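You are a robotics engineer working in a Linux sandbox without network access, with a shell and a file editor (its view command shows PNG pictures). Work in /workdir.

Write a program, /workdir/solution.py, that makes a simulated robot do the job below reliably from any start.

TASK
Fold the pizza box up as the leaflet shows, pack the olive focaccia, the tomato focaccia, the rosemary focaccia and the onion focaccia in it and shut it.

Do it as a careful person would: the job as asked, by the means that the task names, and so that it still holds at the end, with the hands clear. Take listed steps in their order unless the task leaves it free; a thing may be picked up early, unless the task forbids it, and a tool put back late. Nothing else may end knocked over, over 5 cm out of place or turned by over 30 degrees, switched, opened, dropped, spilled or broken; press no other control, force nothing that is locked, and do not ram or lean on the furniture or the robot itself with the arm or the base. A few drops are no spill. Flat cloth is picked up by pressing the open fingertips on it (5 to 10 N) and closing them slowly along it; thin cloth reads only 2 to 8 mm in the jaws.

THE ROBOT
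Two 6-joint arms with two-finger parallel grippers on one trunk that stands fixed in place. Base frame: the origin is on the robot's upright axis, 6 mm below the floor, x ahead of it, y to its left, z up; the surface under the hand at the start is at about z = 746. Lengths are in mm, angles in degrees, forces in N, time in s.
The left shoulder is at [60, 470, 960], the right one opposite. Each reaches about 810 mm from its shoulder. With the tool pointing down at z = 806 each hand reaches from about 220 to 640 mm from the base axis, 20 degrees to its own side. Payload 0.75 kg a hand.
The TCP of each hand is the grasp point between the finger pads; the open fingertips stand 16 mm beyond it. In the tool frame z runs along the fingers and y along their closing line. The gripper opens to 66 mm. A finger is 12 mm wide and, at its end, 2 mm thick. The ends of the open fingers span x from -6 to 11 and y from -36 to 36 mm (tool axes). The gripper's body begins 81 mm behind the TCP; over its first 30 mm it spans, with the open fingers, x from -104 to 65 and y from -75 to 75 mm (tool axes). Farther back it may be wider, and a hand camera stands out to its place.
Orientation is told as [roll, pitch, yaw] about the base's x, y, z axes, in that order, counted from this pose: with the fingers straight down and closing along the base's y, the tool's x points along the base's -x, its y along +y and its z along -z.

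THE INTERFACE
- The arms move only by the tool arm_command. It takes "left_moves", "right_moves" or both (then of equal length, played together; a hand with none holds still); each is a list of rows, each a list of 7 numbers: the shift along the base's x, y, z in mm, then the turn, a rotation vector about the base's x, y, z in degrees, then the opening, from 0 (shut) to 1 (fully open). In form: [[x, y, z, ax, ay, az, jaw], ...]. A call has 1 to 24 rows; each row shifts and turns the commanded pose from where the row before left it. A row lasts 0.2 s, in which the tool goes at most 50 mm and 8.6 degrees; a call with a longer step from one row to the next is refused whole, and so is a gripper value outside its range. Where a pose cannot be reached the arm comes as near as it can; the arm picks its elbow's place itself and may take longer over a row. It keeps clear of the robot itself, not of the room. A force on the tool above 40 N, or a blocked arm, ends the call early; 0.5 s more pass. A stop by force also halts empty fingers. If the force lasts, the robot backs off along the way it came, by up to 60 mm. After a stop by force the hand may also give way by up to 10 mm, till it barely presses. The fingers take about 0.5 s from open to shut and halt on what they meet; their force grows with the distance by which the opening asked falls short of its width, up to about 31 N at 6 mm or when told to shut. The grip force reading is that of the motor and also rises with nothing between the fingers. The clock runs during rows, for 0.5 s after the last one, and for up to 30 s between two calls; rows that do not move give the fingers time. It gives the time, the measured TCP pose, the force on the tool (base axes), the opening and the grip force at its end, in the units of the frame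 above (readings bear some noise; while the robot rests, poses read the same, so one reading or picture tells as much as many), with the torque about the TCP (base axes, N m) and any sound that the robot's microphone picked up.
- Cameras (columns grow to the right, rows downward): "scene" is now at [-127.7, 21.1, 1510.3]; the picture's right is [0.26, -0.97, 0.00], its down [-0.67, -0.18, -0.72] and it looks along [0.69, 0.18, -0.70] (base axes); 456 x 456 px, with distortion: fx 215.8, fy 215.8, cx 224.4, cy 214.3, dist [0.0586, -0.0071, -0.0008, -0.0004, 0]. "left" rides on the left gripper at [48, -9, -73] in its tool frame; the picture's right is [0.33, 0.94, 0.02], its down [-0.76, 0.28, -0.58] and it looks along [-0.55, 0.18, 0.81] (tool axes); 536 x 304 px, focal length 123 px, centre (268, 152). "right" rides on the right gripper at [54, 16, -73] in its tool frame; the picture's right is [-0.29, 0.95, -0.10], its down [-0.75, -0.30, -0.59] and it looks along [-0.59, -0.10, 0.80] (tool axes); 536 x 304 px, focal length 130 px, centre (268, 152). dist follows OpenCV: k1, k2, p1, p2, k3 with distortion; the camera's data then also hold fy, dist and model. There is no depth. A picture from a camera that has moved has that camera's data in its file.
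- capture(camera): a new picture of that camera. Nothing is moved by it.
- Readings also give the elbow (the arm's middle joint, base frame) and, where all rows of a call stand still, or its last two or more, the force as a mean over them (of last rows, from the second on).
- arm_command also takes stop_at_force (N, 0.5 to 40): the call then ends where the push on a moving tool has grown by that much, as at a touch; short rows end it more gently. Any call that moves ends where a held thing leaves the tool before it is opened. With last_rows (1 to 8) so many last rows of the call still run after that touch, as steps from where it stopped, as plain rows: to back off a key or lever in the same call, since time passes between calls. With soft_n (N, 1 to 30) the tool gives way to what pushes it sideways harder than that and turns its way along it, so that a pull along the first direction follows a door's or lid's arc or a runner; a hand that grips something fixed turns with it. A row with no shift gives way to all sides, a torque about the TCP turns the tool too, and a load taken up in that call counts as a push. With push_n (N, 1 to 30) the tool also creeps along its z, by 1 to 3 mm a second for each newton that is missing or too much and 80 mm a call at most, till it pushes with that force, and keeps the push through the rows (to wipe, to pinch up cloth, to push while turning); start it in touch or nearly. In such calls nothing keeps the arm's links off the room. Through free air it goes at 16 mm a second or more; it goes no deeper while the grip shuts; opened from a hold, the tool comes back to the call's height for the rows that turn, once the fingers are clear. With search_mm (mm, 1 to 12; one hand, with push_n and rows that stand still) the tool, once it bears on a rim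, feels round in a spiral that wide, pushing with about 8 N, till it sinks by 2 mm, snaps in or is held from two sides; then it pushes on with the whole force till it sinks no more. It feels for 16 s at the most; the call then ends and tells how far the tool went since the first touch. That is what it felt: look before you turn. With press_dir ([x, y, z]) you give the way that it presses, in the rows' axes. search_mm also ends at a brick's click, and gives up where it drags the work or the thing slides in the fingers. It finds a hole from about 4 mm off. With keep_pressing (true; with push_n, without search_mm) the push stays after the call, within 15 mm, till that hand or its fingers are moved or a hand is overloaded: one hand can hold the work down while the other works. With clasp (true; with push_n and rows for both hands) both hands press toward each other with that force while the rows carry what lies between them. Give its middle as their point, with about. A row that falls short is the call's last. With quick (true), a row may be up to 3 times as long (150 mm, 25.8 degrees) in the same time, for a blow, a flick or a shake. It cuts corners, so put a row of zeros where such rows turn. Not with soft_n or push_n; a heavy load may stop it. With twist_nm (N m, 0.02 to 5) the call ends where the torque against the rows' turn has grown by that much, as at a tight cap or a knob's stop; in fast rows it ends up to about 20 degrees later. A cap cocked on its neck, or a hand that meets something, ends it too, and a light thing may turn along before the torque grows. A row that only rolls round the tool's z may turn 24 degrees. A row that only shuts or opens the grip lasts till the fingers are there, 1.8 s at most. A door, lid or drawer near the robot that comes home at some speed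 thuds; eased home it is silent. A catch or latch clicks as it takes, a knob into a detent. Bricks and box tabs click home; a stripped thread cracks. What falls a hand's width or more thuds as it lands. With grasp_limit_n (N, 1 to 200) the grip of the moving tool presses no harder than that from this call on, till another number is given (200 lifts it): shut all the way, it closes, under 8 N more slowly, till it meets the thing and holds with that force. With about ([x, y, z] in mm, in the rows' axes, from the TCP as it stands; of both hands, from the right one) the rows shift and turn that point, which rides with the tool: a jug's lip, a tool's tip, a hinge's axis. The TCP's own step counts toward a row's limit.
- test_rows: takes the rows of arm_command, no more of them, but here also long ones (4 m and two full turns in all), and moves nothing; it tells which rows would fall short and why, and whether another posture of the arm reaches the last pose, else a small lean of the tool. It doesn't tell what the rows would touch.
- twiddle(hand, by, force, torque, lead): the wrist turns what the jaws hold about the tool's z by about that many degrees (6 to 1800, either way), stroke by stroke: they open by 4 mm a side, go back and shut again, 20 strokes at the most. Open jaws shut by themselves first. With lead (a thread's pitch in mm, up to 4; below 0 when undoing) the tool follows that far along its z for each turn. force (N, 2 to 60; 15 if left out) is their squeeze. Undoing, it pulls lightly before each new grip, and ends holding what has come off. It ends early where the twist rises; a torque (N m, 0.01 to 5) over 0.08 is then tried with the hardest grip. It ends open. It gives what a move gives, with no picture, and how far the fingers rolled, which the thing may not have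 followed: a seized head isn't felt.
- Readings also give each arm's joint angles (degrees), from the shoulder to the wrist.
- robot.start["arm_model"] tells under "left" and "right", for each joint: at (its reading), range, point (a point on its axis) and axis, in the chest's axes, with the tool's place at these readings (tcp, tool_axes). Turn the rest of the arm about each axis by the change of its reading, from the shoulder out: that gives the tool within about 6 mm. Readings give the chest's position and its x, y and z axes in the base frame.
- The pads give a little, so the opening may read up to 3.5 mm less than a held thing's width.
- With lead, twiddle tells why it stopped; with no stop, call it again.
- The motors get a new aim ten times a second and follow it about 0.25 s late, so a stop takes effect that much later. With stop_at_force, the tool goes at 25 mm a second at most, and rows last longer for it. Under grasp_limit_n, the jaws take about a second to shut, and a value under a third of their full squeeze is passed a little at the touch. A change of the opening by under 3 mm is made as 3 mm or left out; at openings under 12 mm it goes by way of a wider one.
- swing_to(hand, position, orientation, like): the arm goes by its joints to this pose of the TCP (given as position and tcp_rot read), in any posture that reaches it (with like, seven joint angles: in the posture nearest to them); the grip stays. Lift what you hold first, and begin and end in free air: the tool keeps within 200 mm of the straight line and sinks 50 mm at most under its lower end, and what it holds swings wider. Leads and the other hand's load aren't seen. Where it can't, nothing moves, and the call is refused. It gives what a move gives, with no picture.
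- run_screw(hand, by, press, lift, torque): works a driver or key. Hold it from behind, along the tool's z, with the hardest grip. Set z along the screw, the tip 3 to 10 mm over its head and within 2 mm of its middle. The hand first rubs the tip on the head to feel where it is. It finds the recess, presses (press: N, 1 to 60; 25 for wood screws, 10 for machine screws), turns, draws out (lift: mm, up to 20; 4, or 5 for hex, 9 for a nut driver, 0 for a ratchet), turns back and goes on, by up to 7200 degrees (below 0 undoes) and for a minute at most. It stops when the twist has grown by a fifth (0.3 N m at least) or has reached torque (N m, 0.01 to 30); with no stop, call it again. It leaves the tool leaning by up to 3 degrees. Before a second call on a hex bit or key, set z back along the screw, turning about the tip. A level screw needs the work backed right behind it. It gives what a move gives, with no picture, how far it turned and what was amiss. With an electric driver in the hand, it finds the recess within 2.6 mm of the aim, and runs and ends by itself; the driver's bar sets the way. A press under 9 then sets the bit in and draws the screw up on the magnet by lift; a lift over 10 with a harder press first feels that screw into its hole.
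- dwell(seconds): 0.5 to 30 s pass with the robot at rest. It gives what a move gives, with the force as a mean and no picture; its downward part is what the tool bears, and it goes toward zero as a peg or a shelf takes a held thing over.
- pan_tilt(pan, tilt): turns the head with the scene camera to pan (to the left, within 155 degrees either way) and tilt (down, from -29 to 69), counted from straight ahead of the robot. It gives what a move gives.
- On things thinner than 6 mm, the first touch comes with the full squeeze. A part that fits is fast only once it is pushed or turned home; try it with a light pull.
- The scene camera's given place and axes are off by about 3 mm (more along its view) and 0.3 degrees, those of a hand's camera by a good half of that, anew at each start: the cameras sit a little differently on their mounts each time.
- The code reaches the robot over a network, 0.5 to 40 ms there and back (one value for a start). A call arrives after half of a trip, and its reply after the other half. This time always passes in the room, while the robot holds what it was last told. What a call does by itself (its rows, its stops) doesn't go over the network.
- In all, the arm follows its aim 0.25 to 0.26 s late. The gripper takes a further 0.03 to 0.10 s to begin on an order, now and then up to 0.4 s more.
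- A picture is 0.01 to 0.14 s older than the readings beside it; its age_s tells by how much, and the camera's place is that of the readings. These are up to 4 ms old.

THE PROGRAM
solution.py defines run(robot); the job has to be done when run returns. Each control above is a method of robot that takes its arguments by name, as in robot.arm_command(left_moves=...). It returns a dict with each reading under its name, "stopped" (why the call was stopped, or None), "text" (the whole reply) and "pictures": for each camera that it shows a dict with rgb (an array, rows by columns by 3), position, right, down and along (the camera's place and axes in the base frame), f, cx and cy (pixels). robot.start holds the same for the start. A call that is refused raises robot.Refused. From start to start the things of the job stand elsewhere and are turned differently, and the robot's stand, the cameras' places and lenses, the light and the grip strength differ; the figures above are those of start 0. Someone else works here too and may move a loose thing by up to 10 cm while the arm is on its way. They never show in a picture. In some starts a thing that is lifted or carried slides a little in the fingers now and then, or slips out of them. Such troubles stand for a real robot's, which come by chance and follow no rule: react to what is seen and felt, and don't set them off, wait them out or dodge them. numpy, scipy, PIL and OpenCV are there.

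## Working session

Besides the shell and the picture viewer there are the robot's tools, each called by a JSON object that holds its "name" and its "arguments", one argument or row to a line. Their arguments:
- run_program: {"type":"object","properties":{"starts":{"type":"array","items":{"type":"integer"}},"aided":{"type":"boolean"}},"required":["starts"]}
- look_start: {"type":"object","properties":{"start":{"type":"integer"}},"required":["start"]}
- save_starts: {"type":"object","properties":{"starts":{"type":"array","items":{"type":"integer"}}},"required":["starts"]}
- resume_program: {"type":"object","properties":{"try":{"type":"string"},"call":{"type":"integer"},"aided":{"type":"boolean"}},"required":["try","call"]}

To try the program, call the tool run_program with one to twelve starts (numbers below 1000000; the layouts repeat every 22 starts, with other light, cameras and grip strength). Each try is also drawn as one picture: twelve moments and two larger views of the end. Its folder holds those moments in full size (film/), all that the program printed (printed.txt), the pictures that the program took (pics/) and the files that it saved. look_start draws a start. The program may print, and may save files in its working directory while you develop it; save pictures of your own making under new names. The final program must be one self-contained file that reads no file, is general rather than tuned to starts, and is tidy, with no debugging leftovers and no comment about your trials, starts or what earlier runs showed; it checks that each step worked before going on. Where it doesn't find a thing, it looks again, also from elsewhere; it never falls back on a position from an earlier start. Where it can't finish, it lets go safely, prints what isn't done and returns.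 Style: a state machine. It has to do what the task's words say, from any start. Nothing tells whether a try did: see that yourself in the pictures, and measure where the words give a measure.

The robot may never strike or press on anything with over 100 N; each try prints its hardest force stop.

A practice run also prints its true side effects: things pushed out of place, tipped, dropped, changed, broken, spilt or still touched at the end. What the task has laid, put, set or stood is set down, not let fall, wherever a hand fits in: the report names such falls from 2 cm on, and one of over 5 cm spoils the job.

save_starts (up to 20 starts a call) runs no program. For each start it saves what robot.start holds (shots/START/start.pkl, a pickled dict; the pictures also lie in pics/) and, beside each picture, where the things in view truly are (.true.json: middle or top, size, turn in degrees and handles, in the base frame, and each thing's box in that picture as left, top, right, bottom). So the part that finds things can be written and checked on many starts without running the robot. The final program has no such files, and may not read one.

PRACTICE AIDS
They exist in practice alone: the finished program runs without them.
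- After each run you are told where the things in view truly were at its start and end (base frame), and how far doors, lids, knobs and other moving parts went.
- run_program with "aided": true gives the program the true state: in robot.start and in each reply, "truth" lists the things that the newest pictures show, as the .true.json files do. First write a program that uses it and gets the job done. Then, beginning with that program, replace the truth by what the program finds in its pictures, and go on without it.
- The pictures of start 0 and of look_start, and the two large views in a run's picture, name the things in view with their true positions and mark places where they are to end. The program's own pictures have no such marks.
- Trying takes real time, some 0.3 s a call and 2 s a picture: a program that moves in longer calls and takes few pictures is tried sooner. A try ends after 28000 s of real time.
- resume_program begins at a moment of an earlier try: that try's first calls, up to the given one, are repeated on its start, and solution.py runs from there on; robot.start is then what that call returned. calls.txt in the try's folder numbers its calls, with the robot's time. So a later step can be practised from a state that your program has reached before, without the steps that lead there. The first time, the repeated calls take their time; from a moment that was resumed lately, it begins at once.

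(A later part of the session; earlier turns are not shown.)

```bash
cd /workdir && cat src/g_strokes.py src/h_plan.py src/i_worker.py
```

```text
# ---------------------------------------------------------------- where the hands go to work the card
# A stroke maps the progress of a fold to the tool's pose, its opening and the load that it has to exert.

CREASE_MOMENT = 1.72
SIDE_HEIGHT = 48.3
PRYING_SPOT = -45 * EY
GRIP_LEANS = (12, 18, 24, 6, 0)
ROLL_LEANS = ((12, 10), (12, 3), (24, 17), (24, 10), (24, 3), (12, -4))
SLOTS = ((36, 36), (-38, 36), (36, -32), (-38, -32))


def legs(stroke, stops):
    """Cuts a stroke at the stops into legs for Arms.follow."""
    return [[stroke(t) for t in ((a + b) / 2, b)] for a, b in zip(stops, stops[1:])]


def prying_tool(name):
    """The left tool's attitude with one pad facing the edge of a side, and that pad."""
    out = PANELS[name].out
    R = attitude(90, 8, atan2d(-out[1], -out[0]))
    return R, pad(np.sign(R[:, 1] @ out))


def prying_pose(box, name, place):
    return box.pose @ tip_at(place, *prying_tool(name))


def side_stroke(box, name, crease, angle):
    """A pad pushes a side over."""
    out = PANELS[name].out
    ray, across = out * cosd(angle) + EZ * sind(angle), EZ * cosd(angle) - out * sind(angle)
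    if angle < 82:
        height = np.clip(SIDE_HEIGHT * sind(angle) - 14, 2, 34)
        place = SIDE_HEIGHT * ray - (SIDE_HEIGHT * sind(angle) - height) * (EZ + 0.14 * out)
        load = 6 * across - np.clip((65 - angle) / 6, 0, 6) * ray
    else:
        place, load = 35 * ray, 7.5 * across
    return prying_pose(box, name, crease + place - CARD / 2 * across + 25 * EY), 1.0, box.way(load)


def ear_pose(box, name, R, angle, off=0.0):
    """The shut fingers, in attitude R, lie against the outer face of an ear."""
    panel, T = PANELS[name], box.folded({name: angle}).place(name)
    flank = FINGERS @ R.T
    flank = flank[flank[:, 2] < 24] @ T[:3, :3]
    radius = np.clip(42 - np.average(flank @ panel.out, weights=np.exp(flank @ (EZ - 0.2 * panel.out) / 2)), 30, 56)
    place = panel.crease + radius * panel.out - 4 * np.sign(panel.crease[0]) * EX - (CARD / 2 + flank[:, 2].max() + off) * EZ
    return tip_at(apply(T, place), R)


def side_grip(box, end, along, pitch, lean):
    """A standing side is between the fingers."""
    return box.pose @ tip_at([(102 + lean / 3) * end, along, 24], rx(pitch) @ attitude(90, lean, 90 + 90 * end))


def tipping_stroke(box, end, angle):
    """A grip on a side swings the base up about the front crease."""
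    swing = about(rx(angle), PANELS["front"].crease)
    pose = tip_at(apply(swing, [104 * end, 55, 24]), rx(0.45 * angle - 15) @ attitude(90, 6, 90 + 90 * end))
    return box.pose @ pose, 0.0, box.way(min(4, angle / 4) * swing[:3, 2])


def ray_at(slope):
    """The direction of a part of the front wall that has risen to a slope."""
    return EZ * sind(slope) - EY * cosd(slope)


def pinning_pose(box, front):
    """The shut left fingers reach between the ears and bear on the front wall."""
    return box.pose @ tip_at(PANELS["front"].crease + 33 * ray_at(front) + 3 * ray_at(front + 90), rx(-50) @ ry(-8) @ DOWN)


def hooking_stroke(box, lean, front, slope):
    """The shut right fingers push the inner wall up to a slope, first with their flank and then with their tips."""
    flank = max(slope, 65)
    edge = PANELS["front"].crease + 48 * ray_at(front) + 52 * ray_at(slope)
    place = edge - np.interp(slope, [65, 110], [28, 20]) * ray_at(flank) - 3.5 * ray_at(flank + 90)
    return box.pose @ tip_at(place, rx(45) @ ry(-lean) @ DOWN), 0.0, box.way(np.interp(slope, [50, 110], [3, 7]) * ray_at(slope + 90))


def rolling_stroke(box, leans, front, slope=0.0):
    """The outer finger raises the front wall; the inner one rolls the inner wall over to a slope."""
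    ray, across = ray_at(front), ray_at(front + 90)
    tilt, width, load = np.interp(front, [40, 80], [48, 62]), OPENING, 5 * across
    outer = (PANELS["front"].crease - 10 * EX + np.interp(slope, [180, 235], [38, 24]) * ray
             - (CARD / 2 + 14 * max(0, sind(90 - tilt - front))) * across)
    if slope:
        rolled = Box(np.eye(4), {"front": front, "top": min(88, slope - front - 8), "inner": max(8, slope - front - 88)})
        span = apply(rolled.place("inner"), [-10, -165, -CARD / 2]) - outer
        tilt, width = max(0, atan2d(span[2], span[1])), np.linalg.norm(span) + np.interp(slope, [170, 210], [0, 5])
        load = np.interp(slope, [150, 185], [5, 1]) * EY - np.interp(slope, [150, 195], [0, 12]) * EZ
    jaw, lean = width / OPENING, np.interp(tilt, [0, 25], leans)
    return box.pose @ tip_at(outer, rx(tilt) @ ry(-lean) @ DOWN, pad(-1, jaw)), jaw, box.way(load)


def front_grip(box, lean, width=10.0, rock=0.0, height=15.0):
    """The rolled front wall is between the fingers."""
    return box.pose @ tip_at([-10, -83 + width / 2, height], rx(rock) @ ry(-lean) @ DOWN)


def rolling_poses(box, leans):
    """The pose from which the front wall is approached, and some that the hand passes as it rolls it."""
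    before = frame(p=box.way([0, -18, 2])) @ rolling_stroke(box, leans, box.angle["front"])[0]
    return [before, *(rolling_stroke(box, leans, 85, slope)[0] for slope in (122, 140, 160, 182, 235)), front_grip(box, leans[0], 22)]


def raising_pose(box, slope):
    """The lower finger is behind the end of the lid, which rises to a slope in one with the back wall."""
    place = apply(about(rx(slope), PANELS["back"].crease), [0, 298, -CARD / 2 - 24 * max(0, sind(45 - slope))])
    return box.pose @ tip_at(place, rx(np.clip(slope, 45, 75) - 90) @ DOWN, pad(1))


def rim_pose(box, name, twist, out, up, point=TIP):
    """The tool is twisted about the crease of a wing or the flap, with one of its points out and up from there."""
    panel = PANELS[name]
    place = panel.crease + abs(panel.out[0]) * 34 * EY + out * panel.out + up * EZ
    R = turn(twist * np.cross(panel.out, EZ)) @ rz(min(4, -15 * panel.out[0])) @ rx(-90) @ DOWN
    return box.place("lid") @ tip_at(place, R, point)


def twisting_pose(box, name, angle):
    """A grip holds a wing or the flap at an angle; for the flap the lid dips to spare the wrist."""
    radius, dip = (10, box.angle["back"] - 16) if name == "flap" else (25, 0)
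    lowered = box.folded({"back": box.angle["back"] - dip * np.interp(angle, [70, 124], [0, 1])})
    return rim_pose(lowered, name, angle, radius * cosd(angle), radius * sind(angle))


def flattening_pose(box, name, twist, inward, jaw=1.0, below=3.0):
    """One finger is under the lid and the other outside a standing wing."""
    return rim_pose(box, name, -twist, -inward, -below - 5 * sind(twist), pad(1, jaw))


def closing_stroke(box, slope):
    """The front finger leads the lid shut while the other backs the box."""
    T = box.folded({"back": min(slope, 90), "lid": max(0, slope - 90)}).place("lid")
    lean = np.interp(slope, [40, 90, 136, 162, 180], [62, 47, 45, 28, 20])
    along = np.interp(slope, [40, 95, 136], [132, 85, (OPENING * cosd(lean) - 1) / -cosd(max(slope, 136))])
    place = apply(T, [-25, 129.7 + along, -CARD / 2 - np.interp(slope, [40, 70, 150], [8, 2, 1])])
    return tip_at(place, box.pose[:3, :3] @ rx(-lean) @ DOWN, pad(-1)), 1.0, np.interp(slope, [40, 125], [0, 5]) * T[:3, 2]


def fence_pose(box, x, y, z, lean=42):
    """The right hand leans in from the front, under the closing lid."""
    return box.pose @ tip_at([x, y, z], attitude(-90, lean, 90))


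def piece_grip(piece, pitch, roll=0.0):
    """The fingers are on the long sides of a focaccia, their tips swung by pitch toward its x and by roll toward its y."""
    depth = PIECE[2] / 2 - 3.5 - 5 * abs(sind(pitch)) - 25 * abs(sind(roll))
    return piece @ tip_at([-pitch / 4, 0, -depth], rx(roll) @ ry(-pitch) @ DOWN)


def slot_pose(box, slot):
    return box.pose @ frame(rz(90), [*slot, (CARD + PIECE[2]) / 2])


def slot_pitches(slot):
    """How far the fingers can lean in a slot without touching the front wall."""
    return (0, 5, 10, 15) + (21, 27) * (slot[1] > 0)


def viewing_pose(target, R, distance):
    """The hand's camera sees the target from a distance, clear of the fingers."""
    return tip_at(target, R, np.array([48 + 0.1 * distance, 0, distance - 73]))


# ---------------------------------------------------------------- the leaflet's steps and where to do them

Step = collections.namedtuple("Step", "name skill part result least")


def both_ends(name, skill, kind, result, least):
    return [Step(name.format(part), skill, part, {part: result}, {part: least}) for part in (f"{end} {kind}" for end in ENDS)]


STEPS = [
    *both_ends("raising the {}", "fold_side", "side", 83, 70),
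    *both_ends("folding in the {}", "fold_front_ear", "front ear", 86, 74)[::-1],
    Step("creasing the front wall", "crease_front", None, {"front": 35}, {"front": 26}),
    Step("bending up the inner wall", "hook_inner", None, {"front": 12, "top": 66}, {"top": 50}),
    Step("rolling the front wall over", "roll_inner", None,
         {"front": 90, "top": 85, "inner": 95, **{f"{end} {part}": 90 for end in ENDS for part in ("side", "front ear")}}, {"front": 80}),
    *both_ends("folding in the {}", "fold_back_ear", "back ear", 95, 85),
    Step("raising the back wall", "raise_back", None, {"back": 40}, {"back": 30}),
    *both_ends("folding in the {}", "fold_wing", "wing", 99, 88),
    Step("folding in the flap", "fold_flap", None, {"flap": 69, "back": 33}, {"flap": 55}),
    Step("packing the focaccias", "pack", None, {}, {}),
    Step("shutting the lid", "shut_lid", None, {"back": 88, "lid": 92, "flap": 87}, {"lid": 82}),
]
PLACES = np.array([frame(rz(yaw), [x, y, 0]) for x in range(290, 451, 10) for y in range(0, 281, 14) for yaw in range(-48, 25, 6)])
SHIFT_COST = 50.0


def pressing(hand, *spots):
    """Ways for shut fingers to press on points of the box."""
    ways = [attitude(-out * SIDE[hand], lean, -out * SIDE[hand]) for lean, out in ((5, 55), (22, 55), (35, 55), (44, 55), (35, 95), (44, 95))]
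    return hand, 0.0, [[tip_at(spot, R) for spot in spots] for R in ways]


def reaches(box, step):
    """The reaches that a step needs, each as a hand, its opening and several ways to do it, given by their poses."""
    part = step.part
    holding = "right", 0.6, [[front_grip(box, lean)] for lean in GRIP_LEANS]
    if step.skill == "fold_side":
        crease, out = PANELS[part].crease + PRYING_SPOT, PANELS[part].out
        poses = [prying_pose(box, part, crease + 60 * out)] + [side_stroke(box, part, crease, a)[0] for a in (60, 152)]
        return [("left", 1.0, [poses]), pressing("right", -22 * out - 104 * EY)]
    if step.skill == "fold_front_ear":
        end = np.sign(PANELS[part].crease[0])
        return [pressing("left", (85 * end, 25, 0)), pressing("right", (122 * end, -120, 20), (82 * end, -40, 20))]
    if step.skill == "crease_front":
        return [("left", 1.0, [[tipping_stroke(box, end, a)[0] for a in (0, 72)] for end in (1, -1)]), pressing("right", (0, -99, 0))]
    if step.skill == "hook_inner":
        return [("left", 0.0, [[pinning_pose(box, 14), drawn_back(pinning_pose(box, 45), 55)]]),
                ("right", 0.0, [[hooking_stroke(box, lean, *at)[0] for at in ((35, 32), (14, 136))] for lean in GRIP_LEANS])]
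    if step.skill == "roll_inner":
        return [pressing("left", (0, 35, 0)),
                ("right", 1.0, [rolling_poses(box, leans) for leans in ROLL_LEANS])]
    if step.skill == "fold_back_ear":
        end = np.sign(PANELS[part].crease[0])
        return [holding, pressing("left", (122 * end, 120, 20), (85 * end, 40, 20))]
    if step.skill == "raise_back":
        return [holding, ("left", 1.0, [[frame(p=45 * EY) @ drawn_back(raising_pose(box, 8), 45), raising_pose(box, 103)]])]
    if step.skill == "fold_wing":
        poses = [drawn_back(twisting_pose(box, part, a), d) for a, d in ((0, 70), (0, 0), (124, 0), (72, 70))]
        return [holding, ("left", 1.0, [poses + [drawn_back(flattening_pose(box, part, 30, 14), 90), flattening_pose(box, part, 41, 63)]])]
    if step.skill == "fold_flap":
        return [holding, ("left", 1.0, [[drawn_back(twisting_pose(box, "flap", a), d) for a, d in ((0, 70), (124, 0), (72, 70))]])]
    if step.skill == "pack":
        return [("right", 0.8, [[piece_grip(slot_pose(box, slot), pitch)] for pitch in slot_pitches(slot)]) for slot in SLOTS]
    return [("left", 1.0, [[closing_stroke(box, slope)[0] for slope in (28, 90, 180)]]),
            ("right", 1.0, [[fence_pose(box, -101.5, -43, 46, 52), fence_pose(box, -20, -108, 40), fence_pose(box, -20, -70, 62)]])]


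def cramp(distance):
    return 1.5 * excess(20 - distance) + 4 * excess(10 - distance)


def awkwardness(room, hand, T, jaw=1.0):
    return unease(hand, T, jaw) + cramp(room.gap(hull(hand, T, jaw)) + 6)


def effort(room, hand, T, jaw=1.0):
    """How awkward it is to pass through a row of poses without a joint running out of turn."""
    return awkwardness(room, hand, T, jaw).max(-1) + excess(np.ptp(joints_for(hand, T), axis=-2).max(-1) - 215) / 2


def lid_cramp(place, T):
    """How near the lid comes to the left forearm when that hand, at pose T, has tipped up the box at a place."""
    elbow, end = np.moveaxis(hull("left", T)[..., [-6, -7], :3], -2, 0)
    x, y, z = np.moveaxis((np.linspace(elbow, end, 20, axis=-2) - apply(place, [PANELS["front"].crease])) @ place[..., :3, :3], -1, 0)
    x, radius = np.abs(x), np.hypot(y, z)
    return cramp(np.max([x - 135, radius - 404, (x + radius - 480) / 1.41, z * cosd(72) - y * sind(72)], 0).min(-1) - 18)


def place_costs(room, number, places):
    """How ill each of the places of the box suits a step."""
    step, places = STEPS[number], raised(places, room.level + CARD / 2)
    box = Box(np.eye(4), {name: angle for done in STEPS[:number] for name, angle in done.result.items()})
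    ends, costs = [1, -1] if number > 1 else [1], []
    sliding = "left", 0.7, [[side_grip(box, end, 35, pitch, -6)] for end in ends for pitch in (0, -30)]
    for hand, jaw, ways in reaches(box, step) + [sliding]:
        poses = places[:, None, None] @ np.array(ways)
        fouling = lid_cramp(places[:, None], poses[:, :, -1]) if step.skill == "crease_front" and not costs else 0
        costs.append((effort(room, hand, poses, jaw) + fouling).min(1))
    rim = box.balls()[:, :3]
    points = apply(places, rim)
    costs.append(cramp(room.gap(np.insert(points, 3, 0, -1))))
    costs.append(excess(np.where(rim[:, 2] > 8, BODY_FRONT + 25, BODY_FRONT - 35) - points[..., 0]).max(1))
    feet = [(x, y, 0) for x in (-90, 90) for y in (-80, 80)] + ([180 * PANELS[step.part].out] if step.skill == "fold_side" else [])
    costs.append(excess(-room.inland[cell_of(apply(places, feet))]).max(1))
    return (np.array(costs) ** 3).sum(0) / 50 + 20 * places[:, 1, 0] ** 2


class Planner:
    """Chooses the places for the box so that the steps are easy and it is seldom shifted."""

    def __init__(self, room):
        self.room = room
        self.costs = functools.cache(lambda number: place_costs(room, number, PLACES))

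    def better_place(self, number, pose):
        """Where to shift the box before a step, or None if it can stay."""
        here, ahead = raised(pose, -pose[2, 3])[None], 0.0
        for later in range(len(STEPS) - 1, number - 1, -1):
            total = np.r_[self.costs(later), place_costs(self.room, later, here)] + ahead
            ahead = np.minimum(total, total[:-1].min() + SHIFT_COST)
        return raised(PLACES[total[:-1].argmin()], pose[2, 3]) if total[-1] > ahead[-1] else None


# ---------------------------------------------------------------- getting about and looking

def attitudes(hand, place):
    """Ways for a tool to point down at a place, and their small costs for being unusual."""
    out = atan2d(*(place - shoulder(hand))[1::-1])
    leans = [(0, 0)] + list(itertools.product((12, 24, 35, 44), (-70, -35, 0, 35, 70)))
    yaw, lean, toward = np.array([(yaw, *lean) for yaw in range(-120, 121, 30) for lean in leans], float).T
    return attitude(out + yaw, lean, out + toward), lean / 8 + abs(yaw) / 60 + abs(toward) / 30


class Worker:
    """Moves the hands through the room and looks at the things in it."""

    def __init__(self, robot):
        self.robot, self.arms = robot, Arms(robot)
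        self.mounts = dict.fromkeys(("scene", *SIDE), np.eye(4))
        self.box = Box(frame(p=[380, 120, 745]))
        self.room = None
        self.busy = set()

    def other_arm(self, hand):
        return self.arms[OTHER[hand]].balls()

    def crowding(self, hand, poses, jaw, avoid):
        """How awkward poses are, and how near they come to the room and to some balls."""
        return awkwardness(self.room, hand, poses, jaw) + excess(35 - gap(hull(hand, poses, jaw), avoid))

    def easiest(self, hand, options, poses_for):
        return min(options, key=lambda option: effort(self.room, hand, np.array(poses_for(option))) // 3)

    def route(self, hand, pose, below=0.0):
        """A path to a pose over the tops of the box and the other things, with room for a load below the fingertips."""
        start = self.arms[hand].goal
        way = forward(hand, np.linspace(joints_for(hand, start), joints_for(hand, pose), 11))
        bow = np.sin(np.linspace(0, np.pi, len(way)))[:, None] * [-0.3, SIDE[hand], 0]
        detours = np.array(list(itertools.product(range(0, 260, 20), (0, 60, 120))))
        paths = np.array([frame(p=aside * bow + excess(min(start[2, 3], pose[2, 3]) + lift - way[:, 2:3, 3]) * EZ) @ way
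                          for lift, aside in detours])
        balls = hull(hand, paths[:, 1:-1]) - [0, 0, below, 0]
        near = np.minimum(gap(balls, self.box.balls()), (balls[..., 2] - balls[..., 3]).min(-1) - self.box.pose[2, 3])
        near = np.minimum(near, gap(balls, self.other_arm(hand)) - 15)
        near = np.minimum(near, self.room.gap(balls)) if self.room else near
        costs = (3 * excess(20 - near) + unease(hand, paths[:, 1:-1])).max(1) + detours.sum(1) / 30
        return [*paths[costs.argmin()], pose]

    def travel(self, hand, pose, jaw=None, below=0.0, within=4.0):
        if OTHER[hand] not in self.busy and gap(hull(hand, raised(pose, np.array([[0], [90]]))), self.other_arm(hand)).min() < 50:
            self.park(OTHER[hand])
        self.arms.reach(hand, *self.route(hand, pose, below), within=within, jaw=jaw, push=ZERO)

    def approach(self, hand, pose, jaw):
        """Brings a hand to where its work begins."""
        self.travel(hand, pose, jaw)
        if not self.busy:
            note('glance', shots=[self.shoot("scene"), self.shoot(hand)])
        self.busy.add(hand)

    def park(self, *hands):
        poses = {h: frame(attitude(-25 * SIDE[h]), [310, 400 * SIDE[h], self.box.pose[2, 3] + 220]) for h in hands}
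        self.arms.play({h: self.arms.steps(h, self.route(h, pose), push=ZERO) for h, pose in poses.items()})

    def shoot(self, camera):
        picture = self.robot.capture(camera=camera)["pictures"][camera]
        shot = Shot(camera, picture, self.arms.arm.get(camera), self.box.pose[2, 3])
        shot.pose = shot.pose @ self.mounts[camera]
        note('shot', shot=shot)
        return shot

    def lookout(self, hand):
        """A pose from which a hand's camera overlooks the box."""
        s, yaw = SIDE[hand], atan2d(*self.box.pose[1::-1, 0])
        target = apply(self.box.pose, [0, 20 + 60 * s, 10])
        poses = [viewing_pose(target, attitude(yaw, lean, yaw - s * toward), distance)
                 for lean in (28, 36, 44, 52) for toward in (60, 80) for distance in (300 + 20 * s, 350)]
        return self.easiest(hand, poses, lambda pose: [pose])

    def overhead(self, target, distance):
        """A pose from which the right camera looks down on a target."""
        out = atan2d(*(target - shoulder("right"))[1::-1])
        return self.easiest("right", [viewing_pose(target, attitude(out, lean, out), distance) for lean in (4, 10, 16, 22, 28)], lambda pose: [pose])

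    def varied_views(self, hand, count=9):
        """Poses that show the box to a hand's camera in postures as unlike as can be."""
        poses = []
        for spot in itertools.product((-90, 90), (-130, 50, 230)):
            target = apply(self.box.pose, [*spot, 0])
            out = atan2d(*(target - shoulder(hand))[1::-1])
            poses += [viewing_pose(target, attitude(out + yaw, lean, out + toward), distance) for yaw, lean, toward, distance in
                      itertools.product(range(-120, 121, 40), (8, 32, 55), (-70, 0, 70), (190, 270))]
        poses = np.array(poses)
        balls, q = hull(hand, poses), joints_for(hand, poses)
        good = ((self.crowding(hand, poses, 1, self.other_arm(hand)) < 9) & (np.abs(q[:, 3:] - [0, 65, 0]) < [95, 47, 130]).all(1)
                & (self.room.gap(balls) > 45) & ((balls[..., 2] - balls[..., 3]).min(-1) > self.box.pose[2, 3] + 55))
        poses, q = poses[good], q[good]
        unlike, chosen = cdist(q, q, "seuclidean"), [0]
        for _ in range(count):
            chosen.append(unlike[chosen].min(0).argmax())
        return poses[sorted(chosen[1:], key=lambda n: q[n, 5])]

    def calibrate(self, scene):
        """Finds the zero errors of the joints and the mounts of the cameras from many views of the flat blank."""
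        shots, start = [scene], self.box.pose
        for hand in SIDE:
            for pose in self.varied_views(hand):
                self.travel(hand, pose, below=25, within=20)
                shots.append(self.shoot(hand))
            self.park(hand)

        def model(x):
            errors = dict(zip(SIDE, x[10:].reshape(2, 2, 6)))
            poses = [forward(s.camera, s.q + errors[s.camera][0]) @ s.mount @ nudged(errors[s.camera][1]) for s in shots[1:]]
            return Box(start @ frame(rz(x[3]), x[:3])), [scene.told @ nudged(x[4:10])] + poses

        spread = np.array([10, 10, 7, 3] + [3, 3, 5, 0.3, 0.3, 0.3] + 2 * ([2] * 6 + [1.7] * 3 + [0.2] * 3))
        x, misses = adjust(model, spread, shots, (22, 14, 8, 5, 3, 2))
        note('calibrated', x=x, misses=misses)
        if np.percentile(np.abs(np.concatenate(misses)), 70) > 0.9:
            raise Trouble("the views of the blank do not agree")
        self.box, self.mounts["scene"] = model(x)[0], nudged(x[4:10])
        for hand, (zero, mount) in zip(SIDE, x[10:].reshape(2, 2, 6)):
            self.arms[hand].zero, self.mounts[hand] = zero, nudged(mount)
            self.arms[hand].goal = forward(hand, self.arms[hand].aim + zero)

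    def survey(self):
        """Finds the blank and the things round it and calibrates the arms."""
        self.arms.anchor(*SIDE)
        self.park(*SIDE)
        scene = self.shoot("scene")
        self.box, score = search_table(scene, self.box, range(-180, 180, 4))
        if score < 0.4:
            raise Trouble("the flat blank was not found")
        self.room = Room(scene, self.box, self.arms.balls())
        self.calibrate(scene)
        self.room = Room(scene, self.box, self.arms.balls())
        self.room.furnish(self.pieces_near(self.room.board_centre()))

    def pieces_near(self, centre, span=260, distance=230):
        self.travel("right", self.overhead(centre, distance), 1)
        return [pose for _, pose in find_pieces(self.shoot("right"), centre, span)[:4]]

    def look(self, changed=(), aside=True):
        """Measures the place and the folds of the box, from the lookouts of the hands that are free."""
        free = [h for h in SIDE if aside and h not in self.busy]
        for hand in free:
            self.arms.move(hand, *self.route(hand, self.lookout(hand)), jaw=1, push=ZERO)
        shots = [self.shoot(camera) for camera in self.mounts]
        note('look', shots=shots)
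```

```bash
cd /workdir && cat src/j_skills.py
```

```text
# ---------------------------------------------------------------- working the card

class Folder(Worker):
    """Holds, shifts, folds, packs and shuts the box."""

    def land(self, hand, pose, jaw, clear=60.0):
        """Comes down on a surface expected at pose; returns the force reading from before the touch."""
        arms, arm = self.arms, self.arms[hand]
        self.approach(hand, raised(pose, clear), jaw)
        arms.reach(hand, raised(pose, 16), speed=18)
        idle, lag, depth = arm.force, min(0, arm.lag()[2]), np.clip(8 / arm.stiffness()[2, 2], 1.8, 3)
        for drop in [16 + depth] + 5 * [depth + 1]:
            arms.nudge(hand, -drop * EZ, speed=4)
            if lag - arm.lag()[2] > depth:
                note('landed', hand, dz=arm.tip()[2] - apply(pose, TIP)[2])
                return idle
        raise Trouble(f"the {hand} hand found nothing under it")

    def pressing_pose(self, hand, spots, avoid, places=()):
        """The easiest way to put the shut fingertips on one of the spots of the box and to stay there as it goes to places."""
        spots = np.array([[*spot, CARD / 2] for spot in spots])
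        walls = self.box.balls()
        walls = walls[walls[:, 2] > self.box.pose[2, 3] + 12]
        options = []
        for rank, spot in enumerate(spots):
            R, costs = attitudes(hand, apply(self.box.pose, spot))
            poses = np.array([tip_at(apply(place, spot), R) for place in (self.box.pose, *places)])
            costs += self.crowding(hand, poses, 0, avoid).max(0) + 2 * excess(14 - gap(hull(hand, poses[0], 0), walls)) + 3 * rank
            options.append((costs.min(), poses[0, costs.argmin()]))
        return min(options, key=lambda option: option[0])[1]

    def propping_pose(self, side, avoid):
        """The easiest way to press the left fingertips on the base so that their flank keeps a side from tipping in."""
        out = PANELS[side].out
        R, costs = attitudes("left", apply(self.box.pose, 85 * out))
        flanks = apply(frame(self.box.pose[:3, :3].T @ R), FINGERS)
        overhang = np.where(flanks[..., 2] < SIDE_HEIGHT - 2, flanks @ out, 0).max(1)
        poses = tip_at(apply(self.box.pose, (107 - overhang[:, None]) * out + 32 * EY + CARD / 2 * EZ), R)
        costs += 4 * excess(abs(overhang - 30) - 13) + cramp(gap(hull("left", poses)[:, 14:], self.box.balls()))
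        return poses[(costs + self.crowding("left", poses, 0, avoid)).argmin()]

    def hold(self, hand, pose, force):
        """Presses the box on the table."""
        arms, idle = self.arms, self.land(hand, pose, 0, 70)
        arms.move(hand, raised(arms[hand].pose, -1), push=-force * EZ)
        arms.bear(hand, -force * EZ, idle)
        note('held', hand)

    def let_go(self, *hands, up=70.0):
        arms = self.arms
        arms.play({h: arms.steps(h, [raised(arms[h].pose, height) for height in (2, up)], push=ZERO, speed=12) for h in hands})
        self.busy -= set(hands)

    def withdraw(self):
        """Takes the load off both hands, opens them and backs them out of the work one after the other."""
        arms = self.arms
        arms.play({h: arms.steps(h, [arms[h].pose], push=ZERO) for h in SIDE}, grasp_limit_n=200)
        for hand in SIDE:
            arm = arms[hand]
            if hand in self.busy:
                self.busy.remove(hand)
                arms.move(hand, jaw=min(1, arm.width / OPENING + 0.25))
                arms.move(hand, drawn_back(arm.goal, 50), raised(drawn_back(arm.goal, 70), 30), speed=8)

    def shifting_path(self, target):
        """Places of the box on its way to a target, round the things in between."""
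        shares = np.linspace(0, 1, 9)
        straight = np.array([blend(self.box.pose, target, s) for s in shares])
        bows = np.array(list(itertools.product((0, -25, -50, -80, 25), (0, 25, 50, -25), [0])))
        paths = frame(p=bows[:, None] * np.sin(np.pi * shares)[:, None]) @ straight
        rims = apply(paths, apply(inverse(self.box.pose), self.box.balls()[:, :3]))
        costs = cramp(self.room.gap(np.insert(rims, 3, 5, -1))) + excess(BODY_FRONT + 10 - rims[..., 0].min(-1))
        return paths[(costs.max(1) + np.linalg.norm(bows, axis=1) / 5).argmin(), 1:]

    def drag(self, target):
        """Slides the flat blank over the table with a fingertip of each hand on it."""
        arms = self.arms
        spots = {"right": [(0, -110), (-50, -110), (-50, -160)], "left": [(0, 190), (0, 240), (-50, 200), (50, 240)]}
        for hand in spots:
            avoid = self.other_arm(hand)[:None if self.busy else 0]
            self.land(hand, self.pressing_pose(hand, spots[hand], avoid, [target]), 0, 70)
            arms.move(hand, raised(arms[hand].pose, -5), push=-4 * EZ)
        path = self.shifting_path(target)
        for _ in range(2):
            tracks = {h: apply(path @ inverse(self.box.pose) @ arms[h].goal, TIP) for h in SIDE}
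            far = max(np.linalg.norm(np.diff([arms[h].tip(), *track], axis=0), axis=1).sum() for h, track in tracks.items())
            shares, knots = np.linspace(0, 1, int(far / 9) + 3)[1:], np.linspace(0, 1, len(path) + 1)
            arms.play({h: [(tip_at(place, arms[h].goal[:3, :3]), 0.0, arms[h].push) for place in
                           interp1d(knots, [apply(arms[h].goal, TIP), *track], axis=0)(shares)] for h, track in tracks.items()})
            if len(path) > 1:
                self.box = Box(target, self.box.angle)
                self.look(aside=False)
                path = target[None]
        self.box = Box(target, self.box.angle)
        self.let_go(*SIDE)

    def hold_front(self):
        """Takes the finished front wall between the right fingers."""
        if "right" not in self.busy:
            grip = self.easiest("right", [front_grip(self.box, lean) for lean in GRIP_LEANS], lambda pose: [pose])
            self.approach("right", drawn_back(grip, 55), 0.6)
            self.arms.reach("right", grip, speed=15)
            self.arms.move("right", jaw=0)
            if not 5 < self.arms["right"].width < 14:
                raise Trouble("the front wall is not between the fingers")
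            self.arms.move("right", push=-8 * EZ)

    def release_front(self):
        if "right" in self.busy:
            self.arms.move("right", self.arms["right"].pose, jaw=0.5, push=ZERO)
            self.let_go("right")

    def slide(self, target):
        """Slides the box over the table by a standing side."""
        self.release_front()
        arms, box = self.arms, self.box
        moves, options = self.shifting_path(target) @ inverse(box.pose), []
        ends = [end for name, end in ENDS.items() if box.angle[f"{name} side"] > 60]
        for hand, end, along, pitch, lean, flip in itertools.product(SIDE, ends, (-35, 0, 35), (0, 15, 30), (6, -6), (0, 180)):
            grip = side_grip(box, end, along, -SIDE[hand] * pitch, lean) @ frame(rz(flip))
            cost = effort(self.room, hand, np.array([grip, *moves @ grip]), 0.7) + cramp(gap(hull(hand, grip)[14:], box.balls()))
            options.append((cost + pitch / 15 + abs(along) / 30 - lean / 3 + abs(joints_for(hand, grip)[5]) / 60, hand, grip))
        _, hand, grip = min(options, key=lambda option: option[0])
        self.park(OTHER[hand])
        self.approach(hand, raised(grip, 50), 0.7)
        arms.reach(hand, grip, speed=15)
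        arms.move(hand, jaw=0)
        note('side grip', hand, cost=_)
        arms.reach(hand, *moves @ arms[hand].pose, speed=12)
        self.box = Box(target, box.angle)
        arms.move(hand, jaw=0.6)
        self.let_go(hand)

    def pry(self, name, top=50):
        """Presses a pad against the edge of a flat side and takes it up by friction, so that it stays off the table.

        Returns the crease as it was felt, and the angle reached."""
        arms, box, arm, holder = self.arms, self.box, self.arms["left"], self.arms["right"]
        out, crease, length = PANELS[name].out, PANELS[name].crease + PRYING_SPOT, SIDE_HEIGHT
        lifting = 156 * CREASE_MOMENT / length
        squeeze, held = 3 * lifting, holder.push

        def felt():
            return apply(inverse(box.pose), arm.tip(prying_tool(name)[1]))

        def go(place, push, speed=3):
            arms.play({"left": arms.steps("left", [prying_pose(box, name, place)], push=box.way(push), speed=speed),
                       "right": arms.steps("right", [], push=held + box.way(-0.7 * (push @ out) * out))})

        self.land("left", prying_pose(box, name, crease + (length + 10) * out - CARD / 2 * EZ), 1)
        crease[2] = felt()[2]
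        for before, height in ((12, 5), (9, 2.6), (6.5, 1.4), (4, 1), (1, 1), (-3, 0.8)):
            go(crease + (length + before) * out + height * EZ, ZERO, 2)
            note(f'glide {(felt()-crease)@out-length:.1f} {felt()[2]-crease[2]:.1f}', 'left')
            if 3 < before < 10:
                arm.learn()
        anchor = holder.tip()
        go(crease + min(length + 1, (felt() - crease) @ out) * out, -squeeze * out - EZ)
        crease[:2] = (felt() - length * out)[:2]
        note(f'edge {felt()[2]-crease[2]:.1f}', 'left', crease=crease)
        lead, radius, reached = 1.5, length, 0.0
        for angle in np.array([0.15, 0.4, 0.7, 1]) * top:
            ray, across = out * cosd(angle) + EZ * sind(angle), EZ * cosd(angle) - out * sind(angle)
            go(crease + radius * ray + lead * across, lifting * min(1, angle / 16) * across - squeeze * ray, length / 16)
            off = felt() - crease
            note(f'pry {angle:.0f} {off@ray-length:.0f},{off@across:.0f}', 'left')
            if np.hypot(off @ out, off[2]) < length - 14 or box.way(ray) @ arm.force < 0.3 * squeeze:
                break
            reached = atan2d(off[2], off @ out)
            lead, radius = np.clip(lead - 0.6 * off @ across, -3, 8), min(radius, off @ ray + 3)
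        go(crease + (length + 12) * out + (off[2] + 8) * EZ, ZERO, 7)
        return crease + CARD / 2 * EZ + (holder.tip() - anchor) @ box.way(out) * out, reached

    def fold_side(self, name, over=152):
        arms, box, out = self.arms, self.box, PANELS[name].out
        crease, start = PANELS[name].crease + PRYING_SPOT, box.angle[name] - 3
        work = np.vstack([sweep("left", [side_stroke(box, name, crease, a)[0] for a in (46, 90, over)]),
                          [[*apply(box.pose, 90 * out + [0, y, 20]), 10] for y in (-90, -125)]])
        self.hold("right", self.pressing_pose("right", [(-45 * out[0], -96), (-22 * out[0], -104), (0, -112)], work), 27)
        if start < 12:
            crease, reached = self.pry(name)
            note(f'reached {reached:.0f}', 'right')
            if reached < 28:
                raise Trouble(f"the finger slipped off the {name}")
            start = 0.6 * reached - 8
        stroke = functools.partial(side_stroke, box, name, crease)
        outside = frame(p=box.way(12 * out)) @ stroke(start)[0]
        if "left" not in self.busy:
            self.approach("left", raised(outside, 60), 1)
        arms.move("left", outside, speed=8)
        angles = [start] + [a for a in (50, 70, 90, 112, 134, over, over) if a > start]
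        for _ in arms.follow("left", [[stroke(t) for t in (a, (a + b) / 2, b)] for a, b in zip(angles, angles[1:])]):
            note(_, 'left')
        arms.wait(3)
        back = [stroke(t)[0] for t in (over, 120, 100, 82, 66)]
        arms.move("left", *back, raised(back[-1], 25), push=ZERO, speed=7)
        self.let_go(*SIDE)

    def ear_stroke(self, hand, name):
        """Maps the angle of an ear to the easiest pose of the hand that pushes it."""
        avoid = self.other_arm(hand)[:None if OTHER[hand] in self.busy else 0]
        options, costs = attitudes(hand, apply(self.box.pose, PANELS[name].crease))
        poses = np.array([[ear_pose(self.box, name, R, *at) for at in ((0, 14), (90, 0), (155, 0))] for R in options])
        return functools.partial(ear_pose, self.box, name, options[(costs + self.crowding(hand, poses, 0, avoid).max(1)).argmin()])

    def fold_ear(self, hand, name, over):
        arms, pose_at, start = self.arms, self.ear_stroke(hand, name), self.box.angle[name]
        self.approach(hand, raised(pose_at(start, 14), 45), 0)
        arms.reach(hand, pose_at(start, 14), speed=15)
        arms.move(hand, *map(pose_at, np.linspace(start, over, 12)), speed=7)
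        arms.settle(hand, tries=1)
        arms.wait(3)
        note('ear', hand, peek=1)
        arms.move(hand, *map(pose_at, np.linspace(over, 75, 6)), raised(pose_at(75), 45), speed=10)
        self.busy.remove(hand)

    def fold_front_ear(self, name):
        work = sweep("right", map(self.ear_stroke("right", name), (0, 60, 155)))
        self.hold("left", self.propping_pose(PANELS[name].parent, work), 19)
        self.fold_ear("right", name, 156)
        self.let_go("left")

    def fold_back_ear(self, name):
        self.hold_front()
        self.fold_ear("left", name, 168)

    def crease_front(self, _, top=72):
        arms = self.arms
        poses = np.array([[tipping_stroke(self.box, end, angle)[0] for angle in (0, top)] for end in (1, -1)])
        costs = effort(self.room, "left", poses) + lid_cramp(self.box.pose, poses[:, 1])
        stroke = functools.partial(tipping_stroke, self.box, 1 if costs[0] < costs[1] + 3 else -1)
        self.hold("right", self.pressing_pose("right", [(0, -99)], sweep("left", [stroke(0)[0], stroke(top)[0]])), 19)
        self.approach("left", raised(stroke(0)[0], 50), 1)
        arms.reach("left", stroke(0)[0], speed=15)
        arms.move("left", jaw=0, grasp_limit_n=18)
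        note('grip', 'left')
        for _ in arms.follow("left", legs(stroke, np.linspace(0, top, 4)), 8, 4):
            note(_, 'left')
        arms.wait(2)
        note('top', 'right', peek=1)
        arms.move("right", arms["right"].pose, push=-6 * EZ)
        arms.move("left", *[stroke(a)[0] for a in np.linspace(top, 0.6 * top - 6, 4)], push=ZERO, speed=10)
        self.let_go("right", up=30)
        arms.nudge("right", self.box.way([0, -60, 110]))
        arms.move("left", *[stroke(a)[0] for a in np.linspace(0.6 * top - 6, 0, 4)], speed=10)
        arms.move("left", jaw=1, grasp_limit_n=200)
        self.let_go("left")

    def hook_inner(self, _, low=10, top=135):
        """Bends the top crease while the front wall is pinned down, so that no other crease gives way."""
        arms, box, front = self.arms, self.box, self.box.angle["front"]
        start = front + box.angle["top"] + box.angle["inner"]
        lean = self.easiest("right", GRIP_LEANS, lambda lean: [hooking_stroke(box, lean, low, slope)[0] for slope in (start, top)])
        stroke, behind = functools.partial(hooking_stroke, box, lean, low), hooking_stroke(box, lean, front, start - 3)[0]
        for hand, pose in (("right", behind), ("left", pinning_pose(box, front + 12))):
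            self.approach(hand, drawn_back(pose, 55), 0)
            arms.reach(hand, pose, speed=15)
            note('ready', hand, peek=1)
        arms.play({"left": arms.steps("left", [pinning_pose(box, low)], push=box.way(-14 * ray_at(low + 90)), speed=3),
                   "right": arms.chain("right", [stroke(start + 18)], 3)})
        note('pinned', 'left', peek=1)
        for _, force in zip(arms.follow("right", legs(stroke, np.linspace(start + 18, top, 4)), most=6), (12, 12, 12)):
            note(_, 'right', peek=1)
            arms.move("left", push=box.way(-force * ray_at(low + 90)))
            note('pin', 'left')
        arms.wait(3)
        note('hook', 'right', peek=1)
        arms.move("right", *[stroke(slope)[0] for slope in (110, 85, 65)], push=ZERO, speed=10)
        arms.play({h: arms.steps(h, [drawn_back(raised(arms[h].pose, 20), 55)], push=ZERO, speed=12) for h in SIDE})
        self.busy.clear()

    def roll_inner(self, _, upright=84):
        arms, box, start = self.arms, self.box, self.box.angle["front"]
        leans = self.easiest("right", ROLL_LEANS, functools.partial(rolling_poses, box))
        stroke, before = functools.partial(rolling_stroke, box, leans), rolling_poses(box, leans)[0]
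        work = sweep("right", [stroke(upright, slope)[0] for slope in (0, 235)])
        self.hold("left", self.pressing_pose("left", [(0, 35), (-30, 40), (0, 50)], work), 18)
        self.approach("right", drawn_back(before, 60), 1)
        arms.reach("right", before, speed=15)
        for _ in arms.follow("right", legs(stroke, np.linspace(start, upright, 4)), most=6):
            note(_, 'right', peek=1)
        for slopes in ([122, 122, 150, 168, 182, 135], [135, 165, 186, 205, 222, 238]):
            for _ in arms.follow("right", legs(functools.partial(stroke, upright), slopes), most=7):
                note(_, 'right', peek=1)
        self.latch_front(leans[0])
        arms.move("right", front_grip(box, leans[0]), push=-4 * EZ)
        self.let_go("left")
        self.release_front()

    def latch_front(self, lean):
        """Squeezes the rolled wall while lifting its tabs over the base, then strokes them down into their slots."""
        arms, arm = self.arms, self.arms["right"]
        arms.sounds.clear()
        for _ in arms.follow("right", [[(front_grip(self.box, lean, 28, 0, height), 28 / OPENING, -4 * EZ)] for height in (13, 8)], 3, 7):
            note(_, 'right', peek=1)
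        for rock in (3, -6, 10, -6, 13, -7) + 6 * (16, -8):
            arms.move("right", front_grip(self.box, lean, min(arm.width, 20), rock, 8), jaw=0, push=ZERO, speed=3)
            note('rock', 'right', peek=1)
            if "click" in "".join(arms.sounds):
                return
        raise Trouble("the tabs did not click into their slots")

    def raise_back(self, _):
        self.hold_front()
        arms, grip, pose_at = self.arms, self.arms["right"].goal, functools.partial(raising_pose, self.box)
        nod = about(turn(self.box.way(13 * EX)), apply(self.box.pose, PANELS["front"].crease))
        self.approach("left", frame(p=self.box.way(45 * EY)) @ drawn_back(pose_at(8), 45), 1)
        arms.move("right", nod @ grip, push=-3 * EZ, speed=3)
        note('nod', 'right', peek=1)
        arms.reach("left", pose_at(8), speed=15)
        arms.move("right", grip, push=-8 * EZ, speed=3)
        arms.move("left", *map(pose_at, np.linspace(8, 103, 12)), speed=18)
        arms.wait(2)
        note('up', 'left', peek=1)
        arms.move("left", *map(pose_at, np.linspace(103, 40, 8)), drawn_back(pose_at(40), 50), speed=18)
        self.busy.remove("left")

    def twist_rim(self, name, over=124):
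        """Grips a wing or the flap and turns it over."""
        arms, start, grip = self.arms, self.box.angle[name], functools.partial(twisting_pose, self.box, name)
        self.approach("left", drawn_back(grip(start), 70), 1)
        arms.reach("left", grip(start), speed=20)
        arms.move("left", jaw=0)
        note('pinch', 'left')
        arms.move("left", *map(grip, np.linspace(start, over, 9)), speed=10)
        arms.wait(3)
        note('twisted', 'left', peek=1)
        arms.move("left", *map(grip, np.linspace(over, 72, 4)), speed=10)
        arms.move("left", jaw=0.3)
        arms.move("left", drawn_back(grip(72), 70))
        self.busy.remove("left")

    def flatten_wing(self, name):
        """Squeezes a standing wing flat against the lid, so that it springs back only to upright."""
        arms, jaws = self.arms, functools.partial(flattening_pose, self.box, name)
        astride = jaws(30, 14, below=7)
        entry = [drawn_back(jaws(30, 14, below=below), back) for below, back in ((19, 100), (15, 65), (8, 35))]
        self.approach("left", entry[0], 1)
        arms.reach("left", *entry, astride, jaws(41, 30), speed=12)
        arms.move("left", jaws(41, 63), speed=6)
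        for twist, inward, jaw in ((33, 60, 0.55), (24, 54, 0.28), (6, 46, 0)):
            arms.move("left", jaws(twist, inward, jaw), jaw=jaw, speed=4)
            note('squeeze', 'left')
        arms.wait(3)
        note('flat', 'left', peek=1)
        arms.move("left", jaws(20, 40), jaw=1, speed=8)
        arms.move("left", astride, *entry[::-1], speed=20)
        self.busy.remove("left")

    def fold_wing(self, name):
        self.hold_front()
        if self.box.angle[name] < 55:
            self.twist_rim(name)
            self.box = self.box.folded({name: 69})
        self.flatten_wing(name)

    def fold_flap(self, _):
        self.hold_front()
        self.twist_rim("flap")

    def grips(self, piece, slot):
        """The easiest grip on a focaccia, and the pose that then sets it in its slot."""
        picks = [(piece_grip(piece @ frame(rz(end)), pitch, roll), pitch, abs(roll) / 1.5 + abs(pitch) / 10)
                 for end in (0, 180) for pitch in range(-15, 26, 5) for roll in (0, 6, -6, 12, -12)]
        poses, pitches, costs = map(np.array, zip(*picks))
        leans = np.array(slot_pitches(slot))
        drops = np.array([piece_grip(slot_pose(self.box, slot), lean) for lean in leans])
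        total = (costs + unease("right", poses))[:, None] + unease("right", drops) + (pitches[:, None] - leans) ** 2 / 25
        pick, drop = np.unravel_index(total.argmin(), total.shape)
        note('grips', pitch=pitches[pick], lean=leans[drop], cost=total.min())
        return poses[pick], raised(drops[drop], 15 * abs(sind(pitches[pick] - leans[drop])))

    def pack_piece(self, piece, slot):
        arms, arm = self.arms, self.arms["right"]
        for _ in range(3):
            self.travel("right", raised(self.grips(piece, slot)[0], 85), 1)
            aimed = piece[:3, 3]
            seen = [pose for _, pose in find_pieces(self.shoot("right"), aimed, 130) if np.linalg.norm(pose[:3, 3] - aimed) < 25]
            if not seen:
                raise Trouble("a focaccia is no longer where it was")
            piece = seen[0]
            note('piece', piece=piece)
            if np.linalg.norm(piece[:3, 3] - aimed) < 10:
                break
        grip, drop = self.grips(piece, slot)
        self.approach("right", raised(grip, 50), 0.92)
        arms.reach("right", raised(grip, 26), speed=12)
        arms.reach("right", grip, speed=8)
        arms.move("right", jaw=0, grasp_limit_n=3.5)
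        arms.wait(0.7)
        width = arm.width
        note('GRASP', 'right')
        if not 32 < width < 52:
            raise Trouble("the fingers did not close on a focaccia")
        arms.move("right", raised(grip, 70), speed=12)
        self.travel("right", raised(drop, 70), below=12)
        if arm.width < width - 6:
            raise Trouble("a focaccia slipped out of the fingers")
        arms.reach("right", raised(drop, 26), speed=12)
        arms.reach("right", drop, speed=6)
        note('SET', 'right')
        arms.move("right", jaw=(width + 9) / OPENING)
        arms.move("right", drawn_back(drop, 25), raised(drawn_back(drop, 25), 50), speed=10, grasp_limit_n=200)
        self.busy.remove("right")

    def pack(self, _):
        self.release_front()
        for slot in SLOTS:
            self.pack_piece(self.pieces_near(self.room.board_centre())[0], slot)
            self.pieces_near(apply(self.box.pose, [0, 0, 12]), 200, 200)
            note('PACKED', food=1)

    def shut_lid(self, _):
        self.release_front()
        arms, box, start = self.arms, self.box, self.box.angle["back"] + self.box.angle["lid"] - 5
        fence, stroke = functools.partial(fence_pose, box), functools.partial(closing_stroke, box)

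        def lead(slopes, speed):
            for _ in arms.follow("left", legs(stroke, slopes), speed, 4):
                note(_, 'left', peek=1)
                if np.linalg.norm(arms["left"].force) > 22:
                    raise Trouble("the lid is caught on its way")

        self.approach("right", fence(-101.5, -43, 85, 52), 0.4)
        arms.reach("right", fence(-101.5, -43, 46, 52), speed=12)
        arms.move("right", fence(-101.5, -43, 43, 52))
        arms.move("right", jaw=0)
        arms.move("right", push=-12 * EZ)
        self.approach("left", drawn_back(stroke(start)[0], 55), 1)
        arms.reach("left", stroke(start)[0], speed=15)
        lead([start, 60, 90, 110, 124, 136], 10)
        arms.move("right", jaw=0.3, push=ZERO)
        arms.move("right", fence(-101.5, -80, 62, 52), fence(-90, -108, 62, 52), fence(-20, -105, 40), fence(-20, -93, 36), jaw=1, speed=15)
        lead([136, 148, 162], 5)
        arms.reach("right", fence(-20, -108, 44), fence(-20, -108, 74), fence(-20, -98, 73), speed=8)
        tuck = [[(fence(-20, y, z), 1.0, box.way(load * EY))] for y, z, load in ((-84, 68, 3), (-70, 62, 6), (-70, 62, 6))]
        for _ in arms.follow("right", tuck, 3, 6):
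            note(_, 'right', peek=1)
        lead([162, 170], 4)
        arms.move("right", fence(-20, -100, 62), fence(-20, -100, 40), fence(-20, -92, 36), push=ZERO, speed=10)
        lead([170, 176, 181], 4)
        arms.move("left", push=box.way([0, -3, -16]))
        note('pressed', 'left', peek=1)
        arms.wait(5)
        self.let_go("left", up=110)
        arms.move("right", fence(-20, -105, 40))
        self.let_go("right")
```

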